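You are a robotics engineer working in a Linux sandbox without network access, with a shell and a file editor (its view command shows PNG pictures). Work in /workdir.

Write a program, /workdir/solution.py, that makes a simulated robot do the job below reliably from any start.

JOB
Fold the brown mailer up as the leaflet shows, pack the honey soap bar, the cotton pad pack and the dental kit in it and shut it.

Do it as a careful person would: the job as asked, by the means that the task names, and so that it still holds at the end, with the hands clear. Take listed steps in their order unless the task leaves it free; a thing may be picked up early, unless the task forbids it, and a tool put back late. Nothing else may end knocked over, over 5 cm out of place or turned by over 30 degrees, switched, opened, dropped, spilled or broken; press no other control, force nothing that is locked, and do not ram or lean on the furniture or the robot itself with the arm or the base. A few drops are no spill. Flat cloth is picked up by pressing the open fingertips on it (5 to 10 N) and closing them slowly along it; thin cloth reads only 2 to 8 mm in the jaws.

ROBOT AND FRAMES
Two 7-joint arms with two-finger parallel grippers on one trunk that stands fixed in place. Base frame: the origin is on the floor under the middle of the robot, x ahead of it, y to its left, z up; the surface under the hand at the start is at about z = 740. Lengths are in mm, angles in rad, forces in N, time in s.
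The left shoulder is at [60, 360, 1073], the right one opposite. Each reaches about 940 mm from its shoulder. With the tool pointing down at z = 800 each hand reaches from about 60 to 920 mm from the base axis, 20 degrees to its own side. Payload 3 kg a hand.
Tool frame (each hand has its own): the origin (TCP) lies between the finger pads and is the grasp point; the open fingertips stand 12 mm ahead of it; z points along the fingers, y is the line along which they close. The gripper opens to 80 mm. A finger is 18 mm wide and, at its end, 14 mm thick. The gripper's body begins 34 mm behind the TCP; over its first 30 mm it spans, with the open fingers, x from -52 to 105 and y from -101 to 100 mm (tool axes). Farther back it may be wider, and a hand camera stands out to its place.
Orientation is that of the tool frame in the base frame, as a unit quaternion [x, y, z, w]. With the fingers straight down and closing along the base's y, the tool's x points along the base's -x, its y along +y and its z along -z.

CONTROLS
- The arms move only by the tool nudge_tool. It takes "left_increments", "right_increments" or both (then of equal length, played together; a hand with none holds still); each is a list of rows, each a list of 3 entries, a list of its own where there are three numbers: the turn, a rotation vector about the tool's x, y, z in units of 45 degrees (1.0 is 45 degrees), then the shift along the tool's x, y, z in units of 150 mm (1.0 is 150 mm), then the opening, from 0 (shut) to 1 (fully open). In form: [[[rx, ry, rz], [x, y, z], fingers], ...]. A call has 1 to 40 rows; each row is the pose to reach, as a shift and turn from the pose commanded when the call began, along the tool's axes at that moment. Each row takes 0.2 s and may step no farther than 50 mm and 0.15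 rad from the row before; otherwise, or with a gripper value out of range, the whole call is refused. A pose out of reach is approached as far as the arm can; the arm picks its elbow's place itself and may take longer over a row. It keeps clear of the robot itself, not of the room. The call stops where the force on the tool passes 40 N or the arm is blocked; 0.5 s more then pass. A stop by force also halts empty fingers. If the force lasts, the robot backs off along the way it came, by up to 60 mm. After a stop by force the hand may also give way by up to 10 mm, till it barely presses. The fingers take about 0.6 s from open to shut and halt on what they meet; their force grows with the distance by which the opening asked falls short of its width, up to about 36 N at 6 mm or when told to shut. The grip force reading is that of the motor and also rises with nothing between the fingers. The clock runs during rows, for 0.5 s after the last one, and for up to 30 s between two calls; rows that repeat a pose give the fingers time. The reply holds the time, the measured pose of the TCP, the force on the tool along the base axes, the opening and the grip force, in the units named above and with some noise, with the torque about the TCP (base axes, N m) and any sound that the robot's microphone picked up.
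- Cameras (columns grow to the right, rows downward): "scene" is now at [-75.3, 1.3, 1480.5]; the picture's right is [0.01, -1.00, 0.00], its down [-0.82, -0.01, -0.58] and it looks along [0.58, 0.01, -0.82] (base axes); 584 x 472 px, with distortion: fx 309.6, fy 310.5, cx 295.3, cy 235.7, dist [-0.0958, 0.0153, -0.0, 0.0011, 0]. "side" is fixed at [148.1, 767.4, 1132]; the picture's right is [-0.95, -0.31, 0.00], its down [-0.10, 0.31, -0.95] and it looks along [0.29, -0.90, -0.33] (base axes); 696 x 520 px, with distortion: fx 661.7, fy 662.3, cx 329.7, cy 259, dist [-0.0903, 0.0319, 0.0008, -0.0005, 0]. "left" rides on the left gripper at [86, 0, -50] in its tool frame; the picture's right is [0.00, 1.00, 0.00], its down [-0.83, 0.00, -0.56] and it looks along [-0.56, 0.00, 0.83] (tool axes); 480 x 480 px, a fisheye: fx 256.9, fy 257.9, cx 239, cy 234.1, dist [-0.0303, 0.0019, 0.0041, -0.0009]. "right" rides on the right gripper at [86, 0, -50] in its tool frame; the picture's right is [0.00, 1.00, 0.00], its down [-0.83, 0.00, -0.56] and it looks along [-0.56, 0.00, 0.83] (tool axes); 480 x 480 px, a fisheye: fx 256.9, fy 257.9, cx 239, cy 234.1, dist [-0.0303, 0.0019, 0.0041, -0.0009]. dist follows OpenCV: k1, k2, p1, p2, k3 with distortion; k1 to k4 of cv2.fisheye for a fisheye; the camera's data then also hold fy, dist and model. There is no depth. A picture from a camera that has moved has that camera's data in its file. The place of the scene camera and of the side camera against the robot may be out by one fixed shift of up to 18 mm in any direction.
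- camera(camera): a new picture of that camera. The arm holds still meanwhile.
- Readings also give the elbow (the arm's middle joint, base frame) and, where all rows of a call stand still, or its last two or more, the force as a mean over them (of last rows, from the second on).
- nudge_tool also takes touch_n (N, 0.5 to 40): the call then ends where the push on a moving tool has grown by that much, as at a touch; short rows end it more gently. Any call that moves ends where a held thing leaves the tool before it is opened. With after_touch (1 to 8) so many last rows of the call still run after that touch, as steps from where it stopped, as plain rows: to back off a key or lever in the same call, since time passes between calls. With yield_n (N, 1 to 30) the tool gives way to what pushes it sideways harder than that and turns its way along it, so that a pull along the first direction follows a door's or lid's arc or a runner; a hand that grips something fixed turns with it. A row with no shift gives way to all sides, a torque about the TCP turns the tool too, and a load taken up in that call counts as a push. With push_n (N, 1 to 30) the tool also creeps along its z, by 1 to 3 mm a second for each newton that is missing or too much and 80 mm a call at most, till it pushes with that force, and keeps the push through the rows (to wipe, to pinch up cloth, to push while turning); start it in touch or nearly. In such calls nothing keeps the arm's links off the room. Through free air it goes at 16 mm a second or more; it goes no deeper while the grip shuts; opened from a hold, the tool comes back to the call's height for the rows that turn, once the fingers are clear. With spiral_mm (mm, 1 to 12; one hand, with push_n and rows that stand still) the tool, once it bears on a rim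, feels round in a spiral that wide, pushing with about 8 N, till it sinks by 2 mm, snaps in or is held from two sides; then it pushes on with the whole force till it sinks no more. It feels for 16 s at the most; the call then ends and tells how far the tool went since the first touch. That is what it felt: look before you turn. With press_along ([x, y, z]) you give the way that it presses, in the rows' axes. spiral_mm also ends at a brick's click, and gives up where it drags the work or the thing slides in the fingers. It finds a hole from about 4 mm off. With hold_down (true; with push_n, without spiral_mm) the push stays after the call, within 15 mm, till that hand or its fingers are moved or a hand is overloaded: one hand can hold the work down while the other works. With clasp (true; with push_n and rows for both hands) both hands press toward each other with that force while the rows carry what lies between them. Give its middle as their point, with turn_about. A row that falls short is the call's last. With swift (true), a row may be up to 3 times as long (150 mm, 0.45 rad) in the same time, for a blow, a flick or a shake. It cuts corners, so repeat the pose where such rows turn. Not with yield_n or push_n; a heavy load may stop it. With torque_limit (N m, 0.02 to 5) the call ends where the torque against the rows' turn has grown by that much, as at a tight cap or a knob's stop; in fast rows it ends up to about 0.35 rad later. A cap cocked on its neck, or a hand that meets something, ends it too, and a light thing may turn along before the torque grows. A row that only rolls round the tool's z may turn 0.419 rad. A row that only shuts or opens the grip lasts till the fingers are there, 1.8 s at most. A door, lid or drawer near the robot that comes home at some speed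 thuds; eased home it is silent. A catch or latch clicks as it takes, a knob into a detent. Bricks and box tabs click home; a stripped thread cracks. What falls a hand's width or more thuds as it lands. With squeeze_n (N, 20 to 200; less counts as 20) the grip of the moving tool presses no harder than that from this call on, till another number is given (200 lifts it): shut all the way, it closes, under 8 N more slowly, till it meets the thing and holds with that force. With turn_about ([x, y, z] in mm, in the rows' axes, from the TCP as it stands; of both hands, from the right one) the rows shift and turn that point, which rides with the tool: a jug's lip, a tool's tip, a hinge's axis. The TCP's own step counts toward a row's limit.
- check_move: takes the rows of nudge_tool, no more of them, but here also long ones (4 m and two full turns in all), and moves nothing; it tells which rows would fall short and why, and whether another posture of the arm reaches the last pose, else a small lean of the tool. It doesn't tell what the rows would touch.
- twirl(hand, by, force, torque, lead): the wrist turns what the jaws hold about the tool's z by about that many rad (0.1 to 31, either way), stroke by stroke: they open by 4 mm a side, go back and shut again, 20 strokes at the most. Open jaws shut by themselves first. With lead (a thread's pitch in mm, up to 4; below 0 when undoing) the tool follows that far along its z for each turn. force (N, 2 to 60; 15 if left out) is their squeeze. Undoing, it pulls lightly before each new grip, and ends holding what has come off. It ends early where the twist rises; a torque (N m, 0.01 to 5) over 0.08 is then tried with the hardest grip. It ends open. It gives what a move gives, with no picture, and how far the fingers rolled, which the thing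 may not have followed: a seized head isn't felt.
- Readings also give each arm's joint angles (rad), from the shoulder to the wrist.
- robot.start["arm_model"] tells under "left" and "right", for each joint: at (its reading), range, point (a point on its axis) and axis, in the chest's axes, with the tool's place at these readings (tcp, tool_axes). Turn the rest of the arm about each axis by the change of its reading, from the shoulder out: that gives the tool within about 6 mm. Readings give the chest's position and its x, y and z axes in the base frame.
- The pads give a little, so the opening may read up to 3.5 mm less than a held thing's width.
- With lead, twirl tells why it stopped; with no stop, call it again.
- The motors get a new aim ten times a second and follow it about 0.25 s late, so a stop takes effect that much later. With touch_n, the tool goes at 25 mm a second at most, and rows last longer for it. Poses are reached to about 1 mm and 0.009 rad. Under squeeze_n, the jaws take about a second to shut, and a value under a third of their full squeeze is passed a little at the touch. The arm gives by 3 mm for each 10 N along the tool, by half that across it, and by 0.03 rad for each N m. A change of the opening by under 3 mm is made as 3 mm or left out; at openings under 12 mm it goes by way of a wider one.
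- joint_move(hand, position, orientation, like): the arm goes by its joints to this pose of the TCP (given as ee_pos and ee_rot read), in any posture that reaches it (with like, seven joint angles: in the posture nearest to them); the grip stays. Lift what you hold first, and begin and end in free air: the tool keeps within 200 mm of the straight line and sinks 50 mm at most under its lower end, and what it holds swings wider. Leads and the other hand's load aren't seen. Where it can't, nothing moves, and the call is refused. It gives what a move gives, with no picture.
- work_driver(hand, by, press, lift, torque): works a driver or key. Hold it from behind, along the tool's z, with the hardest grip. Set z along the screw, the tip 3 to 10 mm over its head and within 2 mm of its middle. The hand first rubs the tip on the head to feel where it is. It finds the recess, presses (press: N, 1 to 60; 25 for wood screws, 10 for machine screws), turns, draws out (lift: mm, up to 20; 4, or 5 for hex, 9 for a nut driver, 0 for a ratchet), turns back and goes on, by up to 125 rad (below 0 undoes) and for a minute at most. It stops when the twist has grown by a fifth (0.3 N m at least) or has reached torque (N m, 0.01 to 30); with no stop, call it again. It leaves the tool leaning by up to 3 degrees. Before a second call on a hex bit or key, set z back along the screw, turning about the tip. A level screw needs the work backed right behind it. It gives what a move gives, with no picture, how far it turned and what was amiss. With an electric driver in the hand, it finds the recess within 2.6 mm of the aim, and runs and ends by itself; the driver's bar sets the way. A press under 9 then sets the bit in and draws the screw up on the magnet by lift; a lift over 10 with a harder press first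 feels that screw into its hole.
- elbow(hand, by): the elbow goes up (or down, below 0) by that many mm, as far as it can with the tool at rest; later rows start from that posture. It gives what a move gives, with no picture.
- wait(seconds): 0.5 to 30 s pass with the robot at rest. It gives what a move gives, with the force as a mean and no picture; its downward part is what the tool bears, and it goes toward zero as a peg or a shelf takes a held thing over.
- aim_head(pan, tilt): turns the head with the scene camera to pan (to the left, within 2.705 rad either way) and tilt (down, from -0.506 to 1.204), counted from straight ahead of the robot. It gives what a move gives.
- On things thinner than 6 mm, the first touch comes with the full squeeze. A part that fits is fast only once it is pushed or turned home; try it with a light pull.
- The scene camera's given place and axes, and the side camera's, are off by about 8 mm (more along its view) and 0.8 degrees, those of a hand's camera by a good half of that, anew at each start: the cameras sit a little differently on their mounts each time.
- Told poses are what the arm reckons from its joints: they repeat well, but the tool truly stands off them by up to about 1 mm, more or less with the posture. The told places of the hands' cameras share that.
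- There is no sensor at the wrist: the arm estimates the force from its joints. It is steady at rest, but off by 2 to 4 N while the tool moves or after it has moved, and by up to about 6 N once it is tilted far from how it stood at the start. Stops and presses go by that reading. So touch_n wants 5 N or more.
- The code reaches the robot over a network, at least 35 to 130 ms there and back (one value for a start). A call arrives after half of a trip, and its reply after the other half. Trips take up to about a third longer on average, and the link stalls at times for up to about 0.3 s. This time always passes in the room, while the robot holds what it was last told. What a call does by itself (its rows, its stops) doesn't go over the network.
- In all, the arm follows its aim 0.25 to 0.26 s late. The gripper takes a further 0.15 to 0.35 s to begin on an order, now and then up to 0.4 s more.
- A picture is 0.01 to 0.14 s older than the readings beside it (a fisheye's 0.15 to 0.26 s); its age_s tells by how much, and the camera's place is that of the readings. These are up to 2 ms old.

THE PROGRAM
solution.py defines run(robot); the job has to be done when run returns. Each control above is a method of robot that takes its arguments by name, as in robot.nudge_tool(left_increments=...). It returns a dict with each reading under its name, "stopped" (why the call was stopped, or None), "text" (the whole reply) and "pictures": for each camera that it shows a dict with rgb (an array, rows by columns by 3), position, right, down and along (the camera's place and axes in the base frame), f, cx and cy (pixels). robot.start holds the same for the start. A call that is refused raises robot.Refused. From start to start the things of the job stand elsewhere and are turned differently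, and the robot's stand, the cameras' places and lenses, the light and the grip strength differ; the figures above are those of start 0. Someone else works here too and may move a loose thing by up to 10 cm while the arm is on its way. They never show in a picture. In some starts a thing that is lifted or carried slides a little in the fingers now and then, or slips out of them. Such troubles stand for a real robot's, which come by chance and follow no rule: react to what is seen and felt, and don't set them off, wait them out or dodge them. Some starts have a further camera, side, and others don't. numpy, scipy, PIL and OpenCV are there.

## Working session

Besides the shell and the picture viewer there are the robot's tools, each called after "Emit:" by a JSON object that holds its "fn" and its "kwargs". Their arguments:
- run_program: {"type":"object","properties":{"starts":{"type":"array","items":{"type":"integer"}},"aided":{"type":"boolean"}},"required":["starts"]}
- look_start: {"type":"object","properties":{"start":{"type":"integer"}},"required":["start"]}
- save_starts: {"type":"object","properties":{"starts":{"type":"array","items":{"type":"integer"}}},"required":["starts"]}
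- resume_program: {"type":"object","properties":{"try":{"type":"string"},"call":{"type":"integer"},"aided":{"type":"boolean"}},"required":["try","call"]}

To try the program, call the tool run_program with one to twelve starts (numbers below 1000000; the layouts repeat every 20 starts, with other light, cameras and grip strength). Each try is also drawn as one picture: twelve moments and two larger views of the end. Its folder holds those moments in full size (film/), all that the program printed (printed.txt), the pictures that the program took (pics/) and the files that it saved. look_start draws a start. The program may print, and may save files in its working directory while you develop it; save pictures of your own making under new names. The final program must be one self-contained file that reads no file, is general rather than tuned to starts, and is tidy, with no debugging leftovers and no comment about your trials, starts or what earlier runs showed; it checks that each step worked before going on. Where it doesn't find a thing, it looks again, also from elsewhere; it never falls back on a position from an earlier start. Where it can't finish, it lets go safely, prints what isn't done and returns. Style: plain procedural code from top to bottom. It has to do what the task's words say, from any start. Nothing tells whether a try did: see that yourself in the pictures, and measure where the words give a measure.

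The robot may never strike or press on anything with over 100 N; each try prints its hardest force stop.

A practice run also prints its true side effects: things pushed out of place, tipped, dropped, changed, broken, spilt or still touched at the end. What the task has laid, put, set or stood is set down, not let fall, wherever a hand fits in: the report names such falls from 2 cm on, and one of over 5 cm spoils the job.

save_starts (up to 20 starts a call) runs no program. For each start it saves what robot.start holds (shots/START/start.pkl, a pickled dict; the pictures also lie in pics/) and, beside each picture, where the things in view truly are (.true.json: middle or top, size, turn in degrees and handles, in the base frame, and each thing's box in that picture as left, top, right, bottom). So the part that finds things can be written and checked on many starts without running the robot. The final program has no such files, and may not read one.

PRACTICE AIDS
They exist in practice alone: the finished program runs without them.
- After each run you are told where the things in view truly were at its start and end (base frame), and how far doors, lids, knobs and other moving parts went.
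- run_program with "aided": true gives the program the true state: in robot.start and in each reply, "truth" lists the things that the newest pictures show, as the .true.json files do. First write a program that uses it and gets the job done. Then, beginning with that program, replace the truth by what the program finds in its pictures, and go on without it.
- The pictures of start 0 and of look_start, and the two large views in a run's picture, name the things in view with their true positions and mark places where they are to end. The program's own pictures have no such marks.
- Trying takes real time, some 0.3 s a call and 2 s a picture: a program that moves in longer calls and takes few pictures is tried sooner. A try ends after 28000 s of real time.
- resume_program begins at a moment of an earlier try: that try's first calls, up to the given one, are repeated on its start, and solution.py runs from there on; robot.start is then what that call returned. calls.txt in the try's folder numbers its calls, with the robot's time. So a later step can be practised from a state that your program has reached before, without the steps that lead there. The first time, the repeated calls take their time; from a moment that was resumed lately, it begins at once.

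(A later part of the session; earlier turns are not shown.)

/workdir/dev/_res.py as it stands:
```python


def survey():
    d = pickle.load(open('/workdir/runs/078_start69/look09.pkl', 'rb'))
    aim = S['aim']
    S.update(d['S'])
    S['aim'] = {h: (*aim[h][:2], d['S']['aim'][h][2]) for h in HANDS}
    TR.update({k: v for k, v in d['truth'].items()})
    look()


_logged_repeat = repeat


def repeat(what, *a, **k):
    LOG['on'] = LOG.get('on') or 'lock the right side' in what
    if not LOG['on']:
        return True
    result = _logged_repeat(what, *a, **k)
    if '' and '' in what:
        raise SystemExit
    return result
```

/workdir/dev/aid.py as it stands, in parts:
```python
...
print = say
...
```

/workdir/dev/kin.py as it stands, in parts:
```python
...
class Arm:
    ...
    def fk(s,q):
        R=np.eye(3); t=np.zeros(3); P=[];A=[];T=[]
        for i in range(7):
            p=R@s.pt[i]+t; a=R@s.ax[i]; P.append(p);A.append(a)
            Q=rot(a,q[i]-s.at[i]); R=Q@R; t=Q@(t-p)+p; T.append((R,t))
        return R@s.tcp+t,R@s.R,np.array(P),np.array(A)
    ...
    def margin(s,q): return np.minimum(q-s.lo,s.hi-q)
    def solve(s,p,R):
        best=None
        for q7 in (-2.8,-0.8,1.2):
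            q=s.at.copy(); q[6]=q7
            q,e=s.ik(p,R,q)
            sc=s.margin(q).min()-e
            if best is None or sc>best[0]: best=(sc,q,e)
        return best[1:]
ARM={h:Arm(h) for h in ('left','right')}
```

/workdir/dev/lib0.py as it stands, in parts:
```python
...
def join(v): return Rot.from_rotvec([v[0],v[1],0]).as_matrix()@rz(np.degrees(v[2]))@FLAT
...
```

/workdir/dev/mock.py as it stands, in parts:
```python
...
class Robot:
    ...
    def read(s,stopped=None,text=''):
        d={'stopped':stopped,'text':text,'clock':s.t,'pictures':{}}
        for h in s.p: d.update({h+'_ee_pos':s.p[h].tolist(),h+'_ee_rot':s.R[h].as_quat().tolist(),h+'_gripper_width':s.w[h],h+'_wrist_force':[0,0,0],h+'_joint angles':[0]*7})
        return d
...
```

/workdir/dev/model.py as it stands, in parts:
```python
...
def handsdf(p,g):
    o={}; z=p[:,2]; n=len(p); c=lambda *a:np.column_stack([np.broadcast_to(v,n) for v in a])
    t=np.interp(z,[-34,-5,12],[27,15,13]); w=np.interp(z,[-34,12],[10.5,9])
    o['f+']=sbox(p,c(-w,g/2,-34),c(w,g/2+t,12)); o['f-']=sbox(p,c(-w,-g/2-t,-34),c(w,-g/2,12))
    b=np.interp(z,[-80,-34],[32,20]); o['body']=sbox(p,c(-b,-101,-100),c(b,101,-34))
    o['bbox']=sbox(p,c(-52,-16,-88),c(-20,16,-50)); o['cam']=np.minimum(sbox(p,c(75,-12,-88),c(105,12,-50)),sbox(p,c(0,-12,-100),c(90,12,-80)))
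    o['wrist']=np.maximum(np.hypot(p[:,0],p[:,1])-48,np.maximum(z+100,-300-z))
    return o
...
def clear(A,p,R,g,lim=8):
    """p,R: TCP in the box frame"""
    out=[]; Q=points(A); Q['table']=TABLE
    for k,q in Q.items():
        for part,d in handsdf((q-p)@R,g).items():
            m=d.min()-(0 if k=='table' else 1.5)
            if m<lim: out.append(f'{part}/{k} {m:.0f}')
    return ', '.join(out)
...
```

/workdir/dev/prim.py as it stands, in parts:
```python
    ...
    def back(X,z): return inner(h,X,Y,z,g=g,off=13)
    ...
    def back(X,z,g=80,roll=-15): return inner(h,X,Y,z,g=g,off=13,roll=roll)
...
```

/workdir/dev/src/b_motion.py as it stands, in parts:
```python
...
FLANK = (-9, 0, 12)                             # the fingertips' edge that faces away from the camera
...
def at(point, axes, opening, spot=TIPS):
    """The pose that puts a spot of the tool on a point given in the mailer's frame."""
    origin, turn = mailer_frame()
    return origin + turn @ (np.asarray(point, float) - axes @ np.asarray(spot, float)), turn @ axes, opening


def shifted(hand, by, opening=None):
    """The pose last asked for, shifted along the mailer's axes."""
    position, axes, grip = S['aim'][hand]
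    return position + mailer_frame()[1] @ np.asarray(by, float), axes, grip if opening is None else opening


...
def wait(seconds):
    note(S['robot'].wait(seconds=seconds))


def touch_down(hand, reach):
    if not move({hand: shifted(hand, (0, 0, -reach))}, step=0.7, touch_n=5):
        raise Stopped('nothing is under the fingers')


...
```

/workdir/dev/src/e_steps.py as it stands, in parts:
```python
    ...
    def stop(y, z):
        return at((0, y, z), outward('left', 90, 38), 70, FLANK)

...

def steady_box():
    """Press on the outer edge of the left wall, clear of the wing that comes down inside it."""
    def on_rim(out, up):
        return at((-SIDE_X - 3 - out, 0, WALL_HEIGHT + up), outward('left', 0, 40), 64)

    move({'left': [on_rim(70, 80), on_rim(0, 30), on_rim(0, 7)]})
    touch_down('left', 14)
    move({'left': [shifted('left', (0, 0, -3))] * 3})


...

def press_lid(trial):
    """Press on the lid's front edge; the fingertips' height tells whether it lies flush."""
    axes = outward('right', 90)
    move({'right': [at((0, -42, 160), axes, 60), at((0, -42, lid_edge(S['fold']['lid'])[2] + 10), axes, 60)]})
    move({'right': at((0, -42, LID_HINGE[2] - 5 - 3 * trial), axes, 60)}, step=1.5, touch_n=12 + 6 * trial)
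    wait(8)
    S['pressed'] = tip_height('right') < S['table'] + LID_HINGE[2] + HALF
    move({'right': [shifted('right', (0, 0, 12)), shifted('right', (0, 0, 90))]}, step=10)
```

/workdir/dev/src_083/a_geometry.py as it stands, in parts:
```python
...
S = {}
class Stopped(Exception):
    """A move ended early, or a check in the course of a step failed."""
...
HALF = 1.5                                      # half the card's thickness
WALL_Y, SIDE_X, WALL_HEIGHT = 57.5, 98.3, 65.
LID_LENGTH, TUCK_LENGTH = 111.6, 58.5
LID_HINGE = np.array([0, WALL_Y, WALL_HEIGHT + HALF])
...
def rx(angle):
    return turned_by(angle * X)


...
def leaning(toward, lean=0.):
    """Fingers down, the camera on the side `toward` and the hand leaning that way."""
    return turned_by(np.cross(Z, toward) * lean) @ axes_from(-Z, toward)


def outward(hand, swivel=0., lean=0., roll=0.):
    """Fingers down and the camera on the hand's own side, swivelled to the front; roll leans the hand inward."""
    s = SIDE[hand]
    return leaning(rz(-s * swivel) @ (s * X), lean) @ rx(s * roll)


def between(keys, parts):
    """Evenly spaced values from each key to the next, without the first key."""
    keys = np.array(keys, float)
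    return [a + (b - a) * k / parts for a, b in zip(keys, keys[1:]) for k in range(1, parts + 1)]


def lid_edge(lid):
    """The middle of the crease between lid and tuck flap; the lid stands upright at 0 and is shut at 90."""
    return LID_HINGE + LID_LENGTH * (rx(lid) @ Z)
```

```bash
cd /workdir && cp -r dev/src dev/src_087 && python3 - <<'E'
import re
p='dev/src/e_steps.py'
s=open(p).read()
a=s.index('def steady_box():'); b=s.index('def press_lid(trial):')
new='''def hold_rim():
    """Press on the outer edge of the left wall, clear of the wing that comes down inside it. Returns the way back."""
    def on_rim(out, up):
        return at((-SIDE_X - 3 - out, 0, WALL_HEIGHT + up), outward('left', 0, 40), 64)

    move({'left': [on_rim(70, 80), on_rim(0, 30), on_rim(0, 7)]})
    touch_down('left', 14)
    move({'left': [shifted('left', (0, 0, -3))] * 3})
    return [on_rim(0, 10), on_rim(70, 80)]


def stand_behind():
    """Set the open fingers behind the back wall as a stop. Returns the way back."""
    way = [at((x, WALL_Y + HALF + gap, z), leaning(Y, lean), 80, FLANK)
           for x, gap, z, lean in ((-170, 20, 170, 20), (-48, 20, 110, 38), (-48, 12, 42, 38), (-48, 0, 42, 38))]
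    move({'left': way})
    return way[-2::-1]


def shut_lid(trial):
    """Hold lid and tuck flap as a V between the fingertips and swing them in till the flap is behind the wall.

    The flap's spring would push the light box away, so the left hand steadies the box meanwhile: from behind
    where the lid is low enough to leave room for that, and otherwise from the side.
    """
    lid, tuck = S['fold']['lid'], S['fold']['tuck']

    def on_tuck(lid, tuck, tilt, opening, gap=0.):
        point = lid_edge(lid) + rx(lid + tuck) @ (0, HALF + gap, 44)
        return at(point, rx(tilt) @ outward('right'), opening, (0, opening / 2, 12))

    def on_lid(lid, tilt, opening):
        point = LID_HINGE + rx(lid) @ (0, HALF, LID_LENGTH - 56)
        return at(point, rx(tilt) @ outward('right'), opening, (0, -opening / 2, 12))

    def vee(lid, tuck):
        _, y, z = (0, HALF, -56) - rx(tuck) @ (0, HALF, 44)
        return lid, tuck, lid + np.degrees(np.arctan2(z, y)), np.hypot(y, z)

    def swing(*keys):
        return {'right': [on_tuck(*key) for key in between(keys, 5)]}

    tilt, start = lid + tuck - 104, min(lid + 6, 46)
    way_back = stand_behind() if lid > 39 else hold_rim()
    move({'right': [on_tuck(lid, tuck, angle, 80, gap)
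                    for angle, gap in ((max(tilt, -10), 80), (tilt, 40), (tilt, 6))]})
    move(swing((lid, tuck, tilt, 80), (start + 3, max(tuck, 90), start - 42, 80)), step=6)
    move(swing((start + 3, max(tuck, 90), start - 42, 80), (*vee(start, 108)[:3], 74)), step=6)
    move(swing((*vee(start, 108)[:3], 74), vee(start, 112)), step=6)
    move(swing(vee(start, 112), vee(start, 122)), step=6)
    wait(5)
    move(swing(vee(start, 122), vee((start + 52) / 2, 119), vee(52, 119)), step=8)
    if blocked('right', swing(vee(52, 119), vee(62, 119))['right'], 4, 9):
        raise Stopped('the tuck flap meets the front wall')
    move({'left': way_back}, step=20)
    for keys in ([(62, *vee(62, 119)[2:]), (65, 14, 60)], [(65, 14, 60), (68, 10, 70), (70, 8, 80)]):
        move({'right': [on_lid(*key) for key in between(keys, 3)]}, step=4)
    blocked('right', [on_lid(angle, 8, 80) for angle in between([70, 88], 9)], 2, 14)
    move({'right': [shifted('right', (0, 0, 12)), shifted('right', (0, 0, 90))]}, step=10)


'''
open(p,'w').write(s[:a]+new+s[b:])
E
cat > /tmp/t_stop.py <<'E'
import sys; sys.path[:0]=['/workdir/dev']
import numpy as np, glob
src=''.join(open(f).read() for f in sorted(glob.glob('/workdir/dev/src/*.py')))
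G={}; exec(src,G); S=G['S']
import model
from kin import ARM, Rot
REC=[]
def move(ways,step=45.,**o):
    rows=G['rows_through']({h:w if isinstance(w,list) else [w] for h,w in ways.items()},step)
    for i in range(len(next(iter(rows.values())))):
        S['aim'].update({h:rows[h][i] for h in rows}); REC.append((sys._getframe(1).f_lineno,dict(S['aim']),list(rows)))
    return False
G.update(move=move,wait=lambda s:None,touch_down=lambda h,r:move({h:G['shifted'](h,(0,0,-5))}),blocked=lambda h,w,s,f:move({h:w},s))
def ik(a,p,R,q):
    for k in range(12):
        x,Rx,P,A=a.fk(q); e=np.r_[(p-x)/300,Rot.from_matrix(R@Rx.T).as_rotvec()]
        J=np.vstack([np.cross(A,x-P).T/300,A.T]); dq=J.T@np.linalg.solve(J@J.T+1e-4*np.eye(6),e)
        q=np.clip(q+dq*min(1,0.3/(abs(dq).max()+1e-9)),a.lo,a.hi)
        if abs(dq).max()<0.005: break
    return q,np.linalg.norm(a.fk(q)[0]-p)
g=np.array([(x,y,z) for x in range(-60,110,5) for y in range(-105,106,5) for z in range(-300,14,5)],float)
def surf(op):
    d=np.min(list(model.handsdf(g,op).values()),axis=0); return g[(d<=0)&(d>-6)]
SF=surf(80)
def pts(h,q):
    x,R,P,A=ARM[h].fk(q); k=[P[1],P[2],P[3],P[4],P[6],x-100*R[:,2]]
    return np.array([a+(b-a)*t for a,b in zip(k,k[1:]) for t in np.linspace(0,1,8)])
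for place in ((430,-125,-86),(460,-135,-86),(410,-160,-86),(480,-150,-86)):
  for lid,tuck in ((49,66),(40,62),(52,78)):
    REC.clear(); S.update(place=np.array(place,float),table=740.,fold={'lid':lid,'tuck':tuck}); S['aim']={h:G['parked'](h) for h in G['HANDS']}
    q={'left':np.array(G['POSTURES']['left'][0]),'right':np.array(G['POSTURES']['right'][1])}
    for h in q:
        for _ in range(4): q[h],_e=ik(ARM[h],*G['parked'](h)[:2],q[h])
    G['shut_lid'](0); G['park']()
    o,T=G['mailer_frame'](); hh=[];aa=[];err=[];mar=[];q6=[];cl=set()
    A=dict(F=90,B=90,L=lid,T=tuck,lo=90,ro=90,lt=90,rt=90,li=90,ri=90,lfe=90,rfe=90,lbe=90,rbe=90,lw=92,rw=92)
    for i,(ln,aim,who) in enumerate(REC):
        for h in q: q[h],e=ik(ARM[h],*aim[h][:2],q[h]); err.append(e)
        pl,Rl,_=aim['left']; pr,Rr,op=aim['right']
        P=(SF@Rl.T+pl-pr)@Rr
        hh.append((min(d.min() for d in model.handsdf(P[::2],op).values()),ln))
        aa.append(np.linalg.norm(pts('left',q['left'])[:,None]-pts('right',q['right'])[None],axis=2).min())
        mar.append(ARM['left'].margin(q['left']).min()); q6.append(q['left'][5])
        if who==['left'] and place[0]==430 and lid==40 and i%2==0: cl.add(model.clear(A,T.T@(pl-o),T.T@Rl,80,12))
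        if ln and who==['left']: qs=q['left']
    print(place,lid,'hand-hand',np.round(min(hh),0),'arm-arm %.0f err %.1f margin %.2f q6min %.2f'%(min(aa),max(err),min(mar),min(q6)),cl or '')
E
python3 /tmp/t_stop.py
```

```text
(430, -125, -86) 49 hand-hand [  11. 1378.] arm-arm 165 err 0.0 margin 0.48 q6min 0.91 
(430, -125, -86) 40 hand-hand [  11. 1378.] arm-arm 165 err 0.0 margin 0.48 q6min 0.91 {'', 'f+/B 6, f-/B 5, f-/lbe 5, f-/lo 5, f-/li 10', 'f+/B 1, f-/B 1, f-/lbe 1, f-/lo 0, f-/li 5', 'f-/lo 12'}
(430, -125, -86) 52 hand-hand [  11. 1378.] arm-arm 165 err 0.0 margin 0.48 q6min 0.91 
(460, -135, -86) 49 hand-hand [  11. 1378.] arm-arm 166 err 0.0 margin 0.57 q6min 0.91 
(460, -135, -86) 40 hand-hand [  11. 1378.] arm-arm 166 err 0.0 margin 0.57 q6min 0.91 
(460, -135, -86) 52 hand-hand [  11. 1378.] arm-arm 166 err 0.0 margin 0.57 q6min 0.91 
(410, -160, -86) 49 hand-hand [  11. 1378.] arm-arm 167 err 0.0 margin 0.50 q6min 0.91 
(410, -160, -86) 40 hand-hand [  11. 1378.] arm-arm 167 err 0.0 margin 0.50 q6min 0.91 
(410, -160, -86) 52 hand-hand [  11. 1378.] arm-arm 167 err 5.1 margin 0.50 q6min 0.91 
(480, -150, -86) 49 hand-hand [  11. 1378.] arm-arm 168 err 0.0 margin 0.55 q6min 0.91 
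(480, -150, -86) 40 hand-hand [  11. 1378.] arm-arm 168 err 0.0 margin 0.55 q6min 0.91 
(480, -150, -86) 52 hand-hand [  11. 1378.] arm-arm 168 err 0.0 margin 0.55 q6min 0.91 
```

```bash
cd /workdir; ls; ls dev dev/src; wc -l dev/src/*; cat dev/build.sh; cat dev/res.sh
```

```text
__pycache__
dev
pics
runs
shots
solution.py
start0
dev:
_inj.py
_inj2.py
_res.py
_stop.py
_x.py
aid.py
aid_truth.py
aid_vision.py
build.sh
cam.py
clean_081.py
clean_085.py
dry.py
exp010.py
f.sh
g.sh
geom_truth.py
hd.py
kin.py
last.sh
last2.sh
lg.sh
lib0.py
main_exp.py
mk.sh
mock.py
model.py
mont.py
prim.py
res.sh
seg.py
src
src_076
src_078
src_083
src_087
sum.sh
t_arms.py
t_clamp.py
t_clear.py
t_clear2.py
t_elbow.py
t_goods.py
t_goodsplace.py
t_lock.py
t_map.py
t_near.py
t_path.py
t_pic.py
t_place.py
t_reach.py
t_roll.py
t_shut.py
t_sing.py
t_stress.py
t_track.py
t_turn.py
vl.py
vt.py
x.py

dev/src:
a_geometry.py
b_motion.py
c0_camera.py
c1_fitting.py
c2_looking.py
d_plan.py
e_steps.py
f_packing.py
g_main.py
  123 dev/src/a_geometry.py
  213 dev/src/b_motion.py
   65 dev/src/c0_camera.py
  181 dev/src/c1_fitting.py
  137 dev/src/c2_looking.py
  110 dev/src/d_plan.py
  570 dev/src/e_steps.py
   76 dev/src/f_packing.py
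  105 dev/src/g_main.py
 1580 total
#!/bin/bash
# usage: dev/build.sh [extra dev files...]
cd /workdir/dev
cat src/*.py "$@" > /workdir/solution.py
python3 -m py_compile /workdir/solution.py && python3 -m pyflakes /workdir/solution.py 2>/dev/null
#!/bin/bash
# usage: res.sh RUN_startN lookNumber 'first step' 'last step' [extra files]; builds a resumable solution.py
cat > /workdir/dev/_res.py <<P


def survey():
    d = pickle.load(open('/workdir/runs/$1/look$(printf %02d $2).pkl', 'rb'))
    aim = S['aim']
    S.update(d['S'])
    S['aim'] = {h: (*aim[h][:2], d['S']['aim'][h][2]) for h in HANDS}
    TR.update({k: v for k, v in d['truth'].items()})
    look()


_logged_repeat = repeat


def repeat(what, *a, **k):
    LOG['on'] = LOG.get('on') or '$3' in what
    if not LOG['on']:
        return True
    result = _logged_repeat(what, *a, **k)
    if '$4' and '$4' in what:
        raise SystemExit
    return result
P
/workdir/dev/build.sh aid.py aid_vision.py _res.py ${@:5}
python3 -c "
import pickle; d=pickle.load(open('/workdir/runs/$1/look$(printf %02d $2).pkl','rb')); print('resume at call',d['call'],d['what'])"
```

```bash
cd /workdir; cat dev/src/a_geometry.py dev/src/b_motion.py
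```

```text
"""Fold the brown mailer, pack the three goods in it and shut it.

Lengths are in mm and angles in degrees. Most poses are given in the mailer's frame: the origin lies
on the table under the middle of its floor, X points to its right, Y to the lid and Z up.
"""
from functools import partial

import cv2
import numpy as np
from scipy.spatial.transform import Rotation

X, Y, Z = np.eye(3)
HANDS = ('left', 'right')
SIDE = {'left': -1, 'right': 1}
OTHER = {'left': 'right', 'right': 'left'}
SHOULDER = {'left': np.array([60., 360.]), 'right': np.array([60., -360.])}
SHOULDER_HEIGHT = 1073.
WRIST_MIDDLE = {'left': 82., 'right': 255.}     # the camera's bearing in the middle of the wrist's range

# What is known at present: the last reading, the poses asked for, the mailer's place and folds.
S = {}


class Stopped(Exception):
    """A move ended early, or a check in the course of a step failed."""


class Unfinished(Exception):
    """A step did not succeed in the tries that it is given."""


# ---------------------------------------------------------------- geometry

HALF = 1.5                                      # half the card's thickness
WALL_Y, SIDE_X, WALL_HEIGHT = 57.5, 98.3, 65.
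LID_LENGTH, TUCK_LENGTH = 111.6, 58.5
LID_HINGE = np.array([0, WALL_Y, WALL_HEIGHT + HALF])
SOAP, PADS, KIT = 'honey soap bar', 'cotton pad pack', 'dental kit'
GOODS = {SOAP: (66., 44., 18.), PADS: (58., 46., 17.), KIT: (105., 28., 17.)}
MAP_STEP = 5.
MAP_X, MAP_Y = np.arange(150, 1150, MAP_STEP), np.arange(-800, 700, MAP_STEP)


def mirrored(half):
    return half + [(-x, y) for x, y in half[::-1]]


def blank_panels():
    """Each panel of the flat mailer: the panel that it hangs on, a point of that crease, the way away from
    the crease, and its corners."""
    panels = {'floor': (None, (0, 0), (0, 1), mirrored([(SIDE_X, -WALL_Y), (SIDE_X, WALL_Y)])),
              'front': ('floor', (0, -WALL_Y), (0, -1), mirrored([(95, -122.5), (95, -WALL_Y)])),
              'back': ('floor', (0, WALL_Y), (0, 1), mirrored([(95, WALL_Y), (95, 122.4)])),
              'lid': ('back', (0, 122.4), (0, 1), mirrored([(87, 122.4), (87, 234)])),
              'tuck': ('lid', (0, 234), (0, 1), mirrored([(81, 234), (81, 275), (75, 287), (63, 292.5)]))}
    ear = [(95, 60), (148, 60), (148, 103), (123, 119), (95, 120)]
    wing = [(87, 125), (106, 131), (122, 142), (134, 157), (141.5, 174), (141.5, 207), (87, 227)]
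    for hand, s in SIDE.items():
        for name, parent, corners in (
                ('front ear', 'front', [(x, -y) for x, y in ear]), ('back ear', 'back', ear),
                ('wall', 'floor', [(SIDE_X, -58), (163.3, -58), (163.3, 58), (SIDE_X, 58)]),
                ('top', hand + ' wall', [(163.3, -56), (170.1, -56), (170.1, 56), (163.3, 56)]),
                ('inner', hand + ' top', [(170.1, -54), (232.5, -51.5), (232.5, 51.5), (170.1, 54)]),
                ('wing', 'lid', wing)):
            panels[f'{hand} {name}'] = parent, (s * corners[0][0], 0), (s, 0), [(s * x, y) for x, y in corners]
    return panels


PANELS = blank_panels()


def turned_by(vector):
    return cv2.Rodrigues(np.radians(np.asarray(vector, float)))[0]


def rx(angle):
    return turned_by(angle * X)


def ry(angle):
    return turned_by(angle * Y)


def rz(angle):
    return turned_by(angle * Z)


def cos_sin(angle):
    return np.cos(np.radians(angle)), np.sin(np.radians(angle))


def wrap(angle, middle=0., period=360.):
    return (angle - middle + period / 2) % period - period / 2 + middle


def axes_from(z, x):
    """Tool axes with the fingers along z and the camera toward x."""
    z = np.asarray(z, float) / np.linalg.norm(z)
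    x = x - z * (x @ z)
    x = x / np.linalg.norm(x)
    return np.column_stack([x, np.cross(z, x), z])


def leaning(toward, lean=0.):
    """Fingers down, the camera on the side `toward` and the hand leaning that way."""
    return turned_by(np.cross(Z, toward) * lean) @ axes_from(-Z, toward)


def outward(hand, swivel=0., lean=0., roll=0.):
    """Fingers down and the camera on the hand's own side, swivelled to the front; roll leans the hand inward."""
    s = SIDE[hand]
    return leaning(rz(-s * swivel) @ (s * X), lean) @ rx(s * roll)


def between(keys, parts):
    """Evenly spaced values from each key to the next, without the first key."""
    keys = np.array(keys, float)
    return [a + (b - a) * k / parts for a, b in zip(keys, keys[1:]) for k in range(1, parts + 1)]


def lid_edge(lid):
    """The middle of the crease between lid and tuck flap; the lid stands upright at 0 and is shut at 90."""
    return LID_HINGE + LID_LENGTH * (rx(lid) @ Z)


# ---------------------------------------------------------------- moving the hands

TIPS = (0, 0, 12)                               # between the fingertips, in the tool's frame
FLANK = (-9, 0, 12)                             # the fingertips' edge that faces away from the camera
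PALM = -34

# Where a hand looks from: how far ahead of the mailer, to its own side and up, and its camera's bearing.
VANTAGES = ((-30, 240, 282, 110), (20, 200, 320, 70), (-20, 340, 300, 140))
SURVEY_VANTAGES = ((-60, 190, 250, 140), (0, 160, 130, 50), VANTAGES[0])

# Joint angles with the elbow up and with the elbow out. With it out, a hand can lean toward the robot
# without passing the pose in which forearm and hand are in line and the wrist flips.
POSTURES = {'left': ((0.6, 0., 0., 2.3, 0., 0.9, -0.45), (-0.8, 0.95, 1.7, 2.2, -0.95, 1.3, 0.2)),
            'right': ((0., -0.3, 0., 2.55, 0., 0.9, -1.3), (1.25, -1.1, -1.2, 2.45, -1., 1.45, -0.6))}


def measured(hand):
    reading = S['reading']
    return np.array(reading[hand + '_ee_pos'], float), Rotation.from_quat(reading[hand + '_ee_rot']).as_matrix()


def tip_height(hand):
    position, axes = measured(hand)
    return (position + axes @ TIPS)[2]


def width(hand):
    return S['reading'][hand + '_gripper_width']


def mailer_frame(place=None):
    x, y, yaw = S['place'] if place is None else place
    return np.array([x, y, S['table']]), rz(yaw)


def at(point, axes, opening, spot=TIPS):
    """The pose that puts a spot of the tool on a point given in the mailer's frame."""
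    origin, turn = mailer_frame()
    return origin + turn @ (np.asarray(point, float) - axes @ np.asarray(spot, float)), turn @ axes, opening


def shifted(hand, by, opening=None):
    """The pose last asked for, shifted along the mailer's axes."""
    position, axes, grip = S['aim'][hand]
    return position + mailer_frame()[1] @ np.asarray(by, float), axes, grip if opening is None else opening


def give(hand):
    """How far the hand is pushed off its aim, along the mailer's axes."""
    return mailer_frame()[1].T @ (measured(hand)[0] - S['aim'][hand][0])


def off_aim(hand):
    (position, axes), aim = measured(hand), S['aim'][hand]
    return max(np.linalg.norm(position - aim[0]), 150 * Rotation.from_matrix(axes.T @ aim[1]).magnitude())


def swing_and_bearing(hand, axes):
    """Axes as a lean from the vertical and a bearing within the wrist's range, in radians."""
    pivot = np.cross(-Z, axes[:, 2])
    size = np.linalg.norm(pivot)
    swing = pivot / max(size, 1e-9) * np.arctan2(size, -axes[2, 2])
    camera = Rotation.from_rotvec(-swing).apply(axes[:, 0])
    bearing = wrap(np.degrees(np.arctan2(camera[1], camera[0])), WRIST_MIDDLE[hand])
    return np.array([swing[0], swing[1], np.radians(bearing)])


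def rows_through(ways, step):
    """Short rows through the poses of one or both hands, slowing down toward the end."""
    now = {hand: S['aim'][hand] for hand in ways}
    rows = {hand: [] for hand in ways}
    count = max(len(way) for way in ways.values())
    for index in range(count):
        goal = {hand: way[min(index, len(way) - 1)] for hand, way in ways.items()}
        start = {hand: swing_and_bearing(hand, now[hand][1]) for hand in ways}
        turn = {hand: swing_and_bearing(hand, goal[hand][1]) - start[hand] for hand in ways}
        distance = max(np.linalg.norm(goal[hand][0] - now[hand][0]) for hand in ways)
        angle = max(np.linalg.norm(turn[hand][:2]) + abs(turn[hand][2]) for hand in ways)
        parts = max(1, int(np.ceil(max(distance / step, angle / 0.14) - 1e-6)))
        shares = [k / parts for k in range(1, parts + 1)]
        if index == count - 1 and max(distance, 200 * angle) / parts > 12:
            shares = shares[:-1] + [1 - rest / parts for rest in (0.45, 0.17, 0.04, 0)]
        for hand in ways:
            position, _, opening = now[hand]
            for share in shares:
                swing = start[hand] + share * turn[hand]
                axes = Rotation.from_rotvec([*swing[:2], 0]).as_matrix() @ leaning(rz(np.degrees(swing[2])) @ X)
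                rows[hand].append((position + share * (goal[hand][0] - position), axes,
                                   opening + share * (goal[hand][2] - opening)))
            now[hand] = rows[hand][-1]
    return rows


def increments(hand, rows):
    position, axes, _ = S['aim'][hand]
    return [[(Rotation.from_matrix(axes.T @ turned).as_rotvec() / (np.pi / 4)).tolist(),
             (axes.T @ (moved - position) / 150).tolist(), float(np.clip(opening / 80, 0, 1))]
            for moved, turned, opening in rows]


def note(reading):
    S['reading'] = reading
    S['clicks'] += sum(line.count('click') for line in reading['text'].split('\n') if line.startswith('heard'))
    return reading


def send(rows, **options):
    """One call with these rows. Returns why it fell short, if it did."""
    reading = note(S['robot'].nudge_tool(
        **{hand + '_increments': increments(hand, rows[hand]) for hand in rows}, **options))
    S['aim'].update({hand: rows[hand][-1] for hand in rows})
    why = reading['stopped'] or ''
    if not why and 'out of reach' in reading['text'] and max(off_aim(hand) for hand in rows) > 12:
        why = 'a pose is out of reach'
    for hand in HANDS:
        if why or f'{hand} hand out of reach' in reading['text']:
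            S['aim'][hand] = (*measured(hand), S['aim'][hand][2])
    return why


def mere_jolt(why, goals):
    """A force stop in a hand that holds still or has arrived comes from the card, not from running into something."""
    return 'passed its limit' in why and all(np.linalg.norm(goals[hand][0] - measured(hand)[0]) < 10
                                             for hand in HANDS if f'({hand} hand)' in why)


def move(ways, step=45., **options):
    """Take each hand named in `ways` through its poses. Returns whether an asked-for touch ended the move."""
    rows = rows_through({hand: way if isinstance(way, list) else [way] for hand, way in ways.items()}, step)
    goals = {hand: rows[hand][-1] if hand in rows else S['aim'][hand] for hand in HANDS}
    leader, slips, jolts = next(iter(rows)), 0, 0
    while rows[leader]:
        why = send({hand: rows[hand][:40] for hand in rows}, **options)
        if 'touch_n' in options and 'as much as' in why:
            return True
        if 'left the tool' in why and not S['carrying'] and slips < 6:
            # Card that slides between the fingertips while it is folded is reported as lost.
            slips += 1
        elif mere_jolt(why, goals) and not jolts:
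            # The stop has eased the other hand too, which has to hold as before.
            jolts += 1
            if OTHER[leader] not in rows and send(rows_through({OTHER[leader]: [goals[OTHER[leader]]] * 2}, 3)):
                raise Stopped(why)
        elif why:
            raise Stopped(why)
        distances = [np.linalg.norm(row[0] - measured(leader)[0]) for row in rows[leader][:40]]
        rows = {hand: rows[hand][int(np.argmin(distances)) if why else 40:] for hand in rows}
    return False


def set_fingers(hand, opening, rows=4, **options):
    move({hand: [shifted(hand, (0, 0, 0), opening)] * rows}, **options)


def wait(seconds):
    note(S['robot'].wait(seconds=seconds))


def touch_down(hand, reach):
    if not move({hand: shifted(hand, (0, 0, -reach))}, step=0.7, touch_n=5):
        raise Stopped('nothing is under the fingers')


def hold_down(hand, push, sideways=(0, 0)):
    """Press the card under the fingertips onto the table, without dragging it."""
    touch_down(hand, 14)
    move({hand: [shifted(hand, (0, 0, -push / 3.2))] * 3}, step=3)
    felt = mailer_frame()[1].T @ np.array(S['reading'][hand + '_wrist_force'])
    move({hand: [shifted(hand, (felt - (*sideways, push)) / (4, 4, 2.6))] * 3}, step=3)


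def parked(hand, vantage=VANTAGES[0]):
    """Above and beside the mailer, where the hand's camera sees it and no flap reaches."""
    (ahead, aside, up, bearing), s = vantage, SIDE[hand]
    return mailer_frame()[0] + (ahead, -s * aside, up), leaning(rz(-s * bearing) @ X), 80.


def park(*hands):
    move({hand: parked(hand) for hand in hands or HANDS})


def settle(hand, elbow_out):
    """Park the hand with its arm in a known posture, which also undoes a flipped wrist."""
    like, joints = np.array(POSTURES[hand][elbow_out]), np.array(S['reading'][hand + '_joint angles'])
    position, axes, _ = parked(hand)
    if np.abs(joints - like)[[1, 4, 5]].max() < 0.55:
        return
    try:
        note(S['robot'].joint_move(hand=hand, position=position.tolist(), like=like.tolist(),
                                   orientation=Rotation.from_matrix(axes).as_quat().tolist()))
    except S['robot'].Refused:
        return
    S['aim'][hand] = (*measured(hand), S['aim'][hand][2])


def withdraw():
    """After a stop: let go of what is held and draw both hands back and up, or aside where an arm is in the way."""
    S['carrying'] = False
    for stage in ('open', 'back', 'up', 'aside', 'up'):
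        for hand in HANDS:
            position, axes, opening = S['aim'][hand]
            below = S['table'] + 270 - position[2]
            way = {'open': [(position, axes, min(80., width(hand) + 24))] * 4,
                   'back': (position - 70 * axes[:, 2], axes, opening),
                   'up': (position + below * Z, axes, opening),
                   'aside': (position + (30, -SIDE[hand] * 100, 0), axes, opening)}[stage]
            try:
                if below > 15:
                    move({hand: way}, step=15)
            except Stopped:
                continue
```

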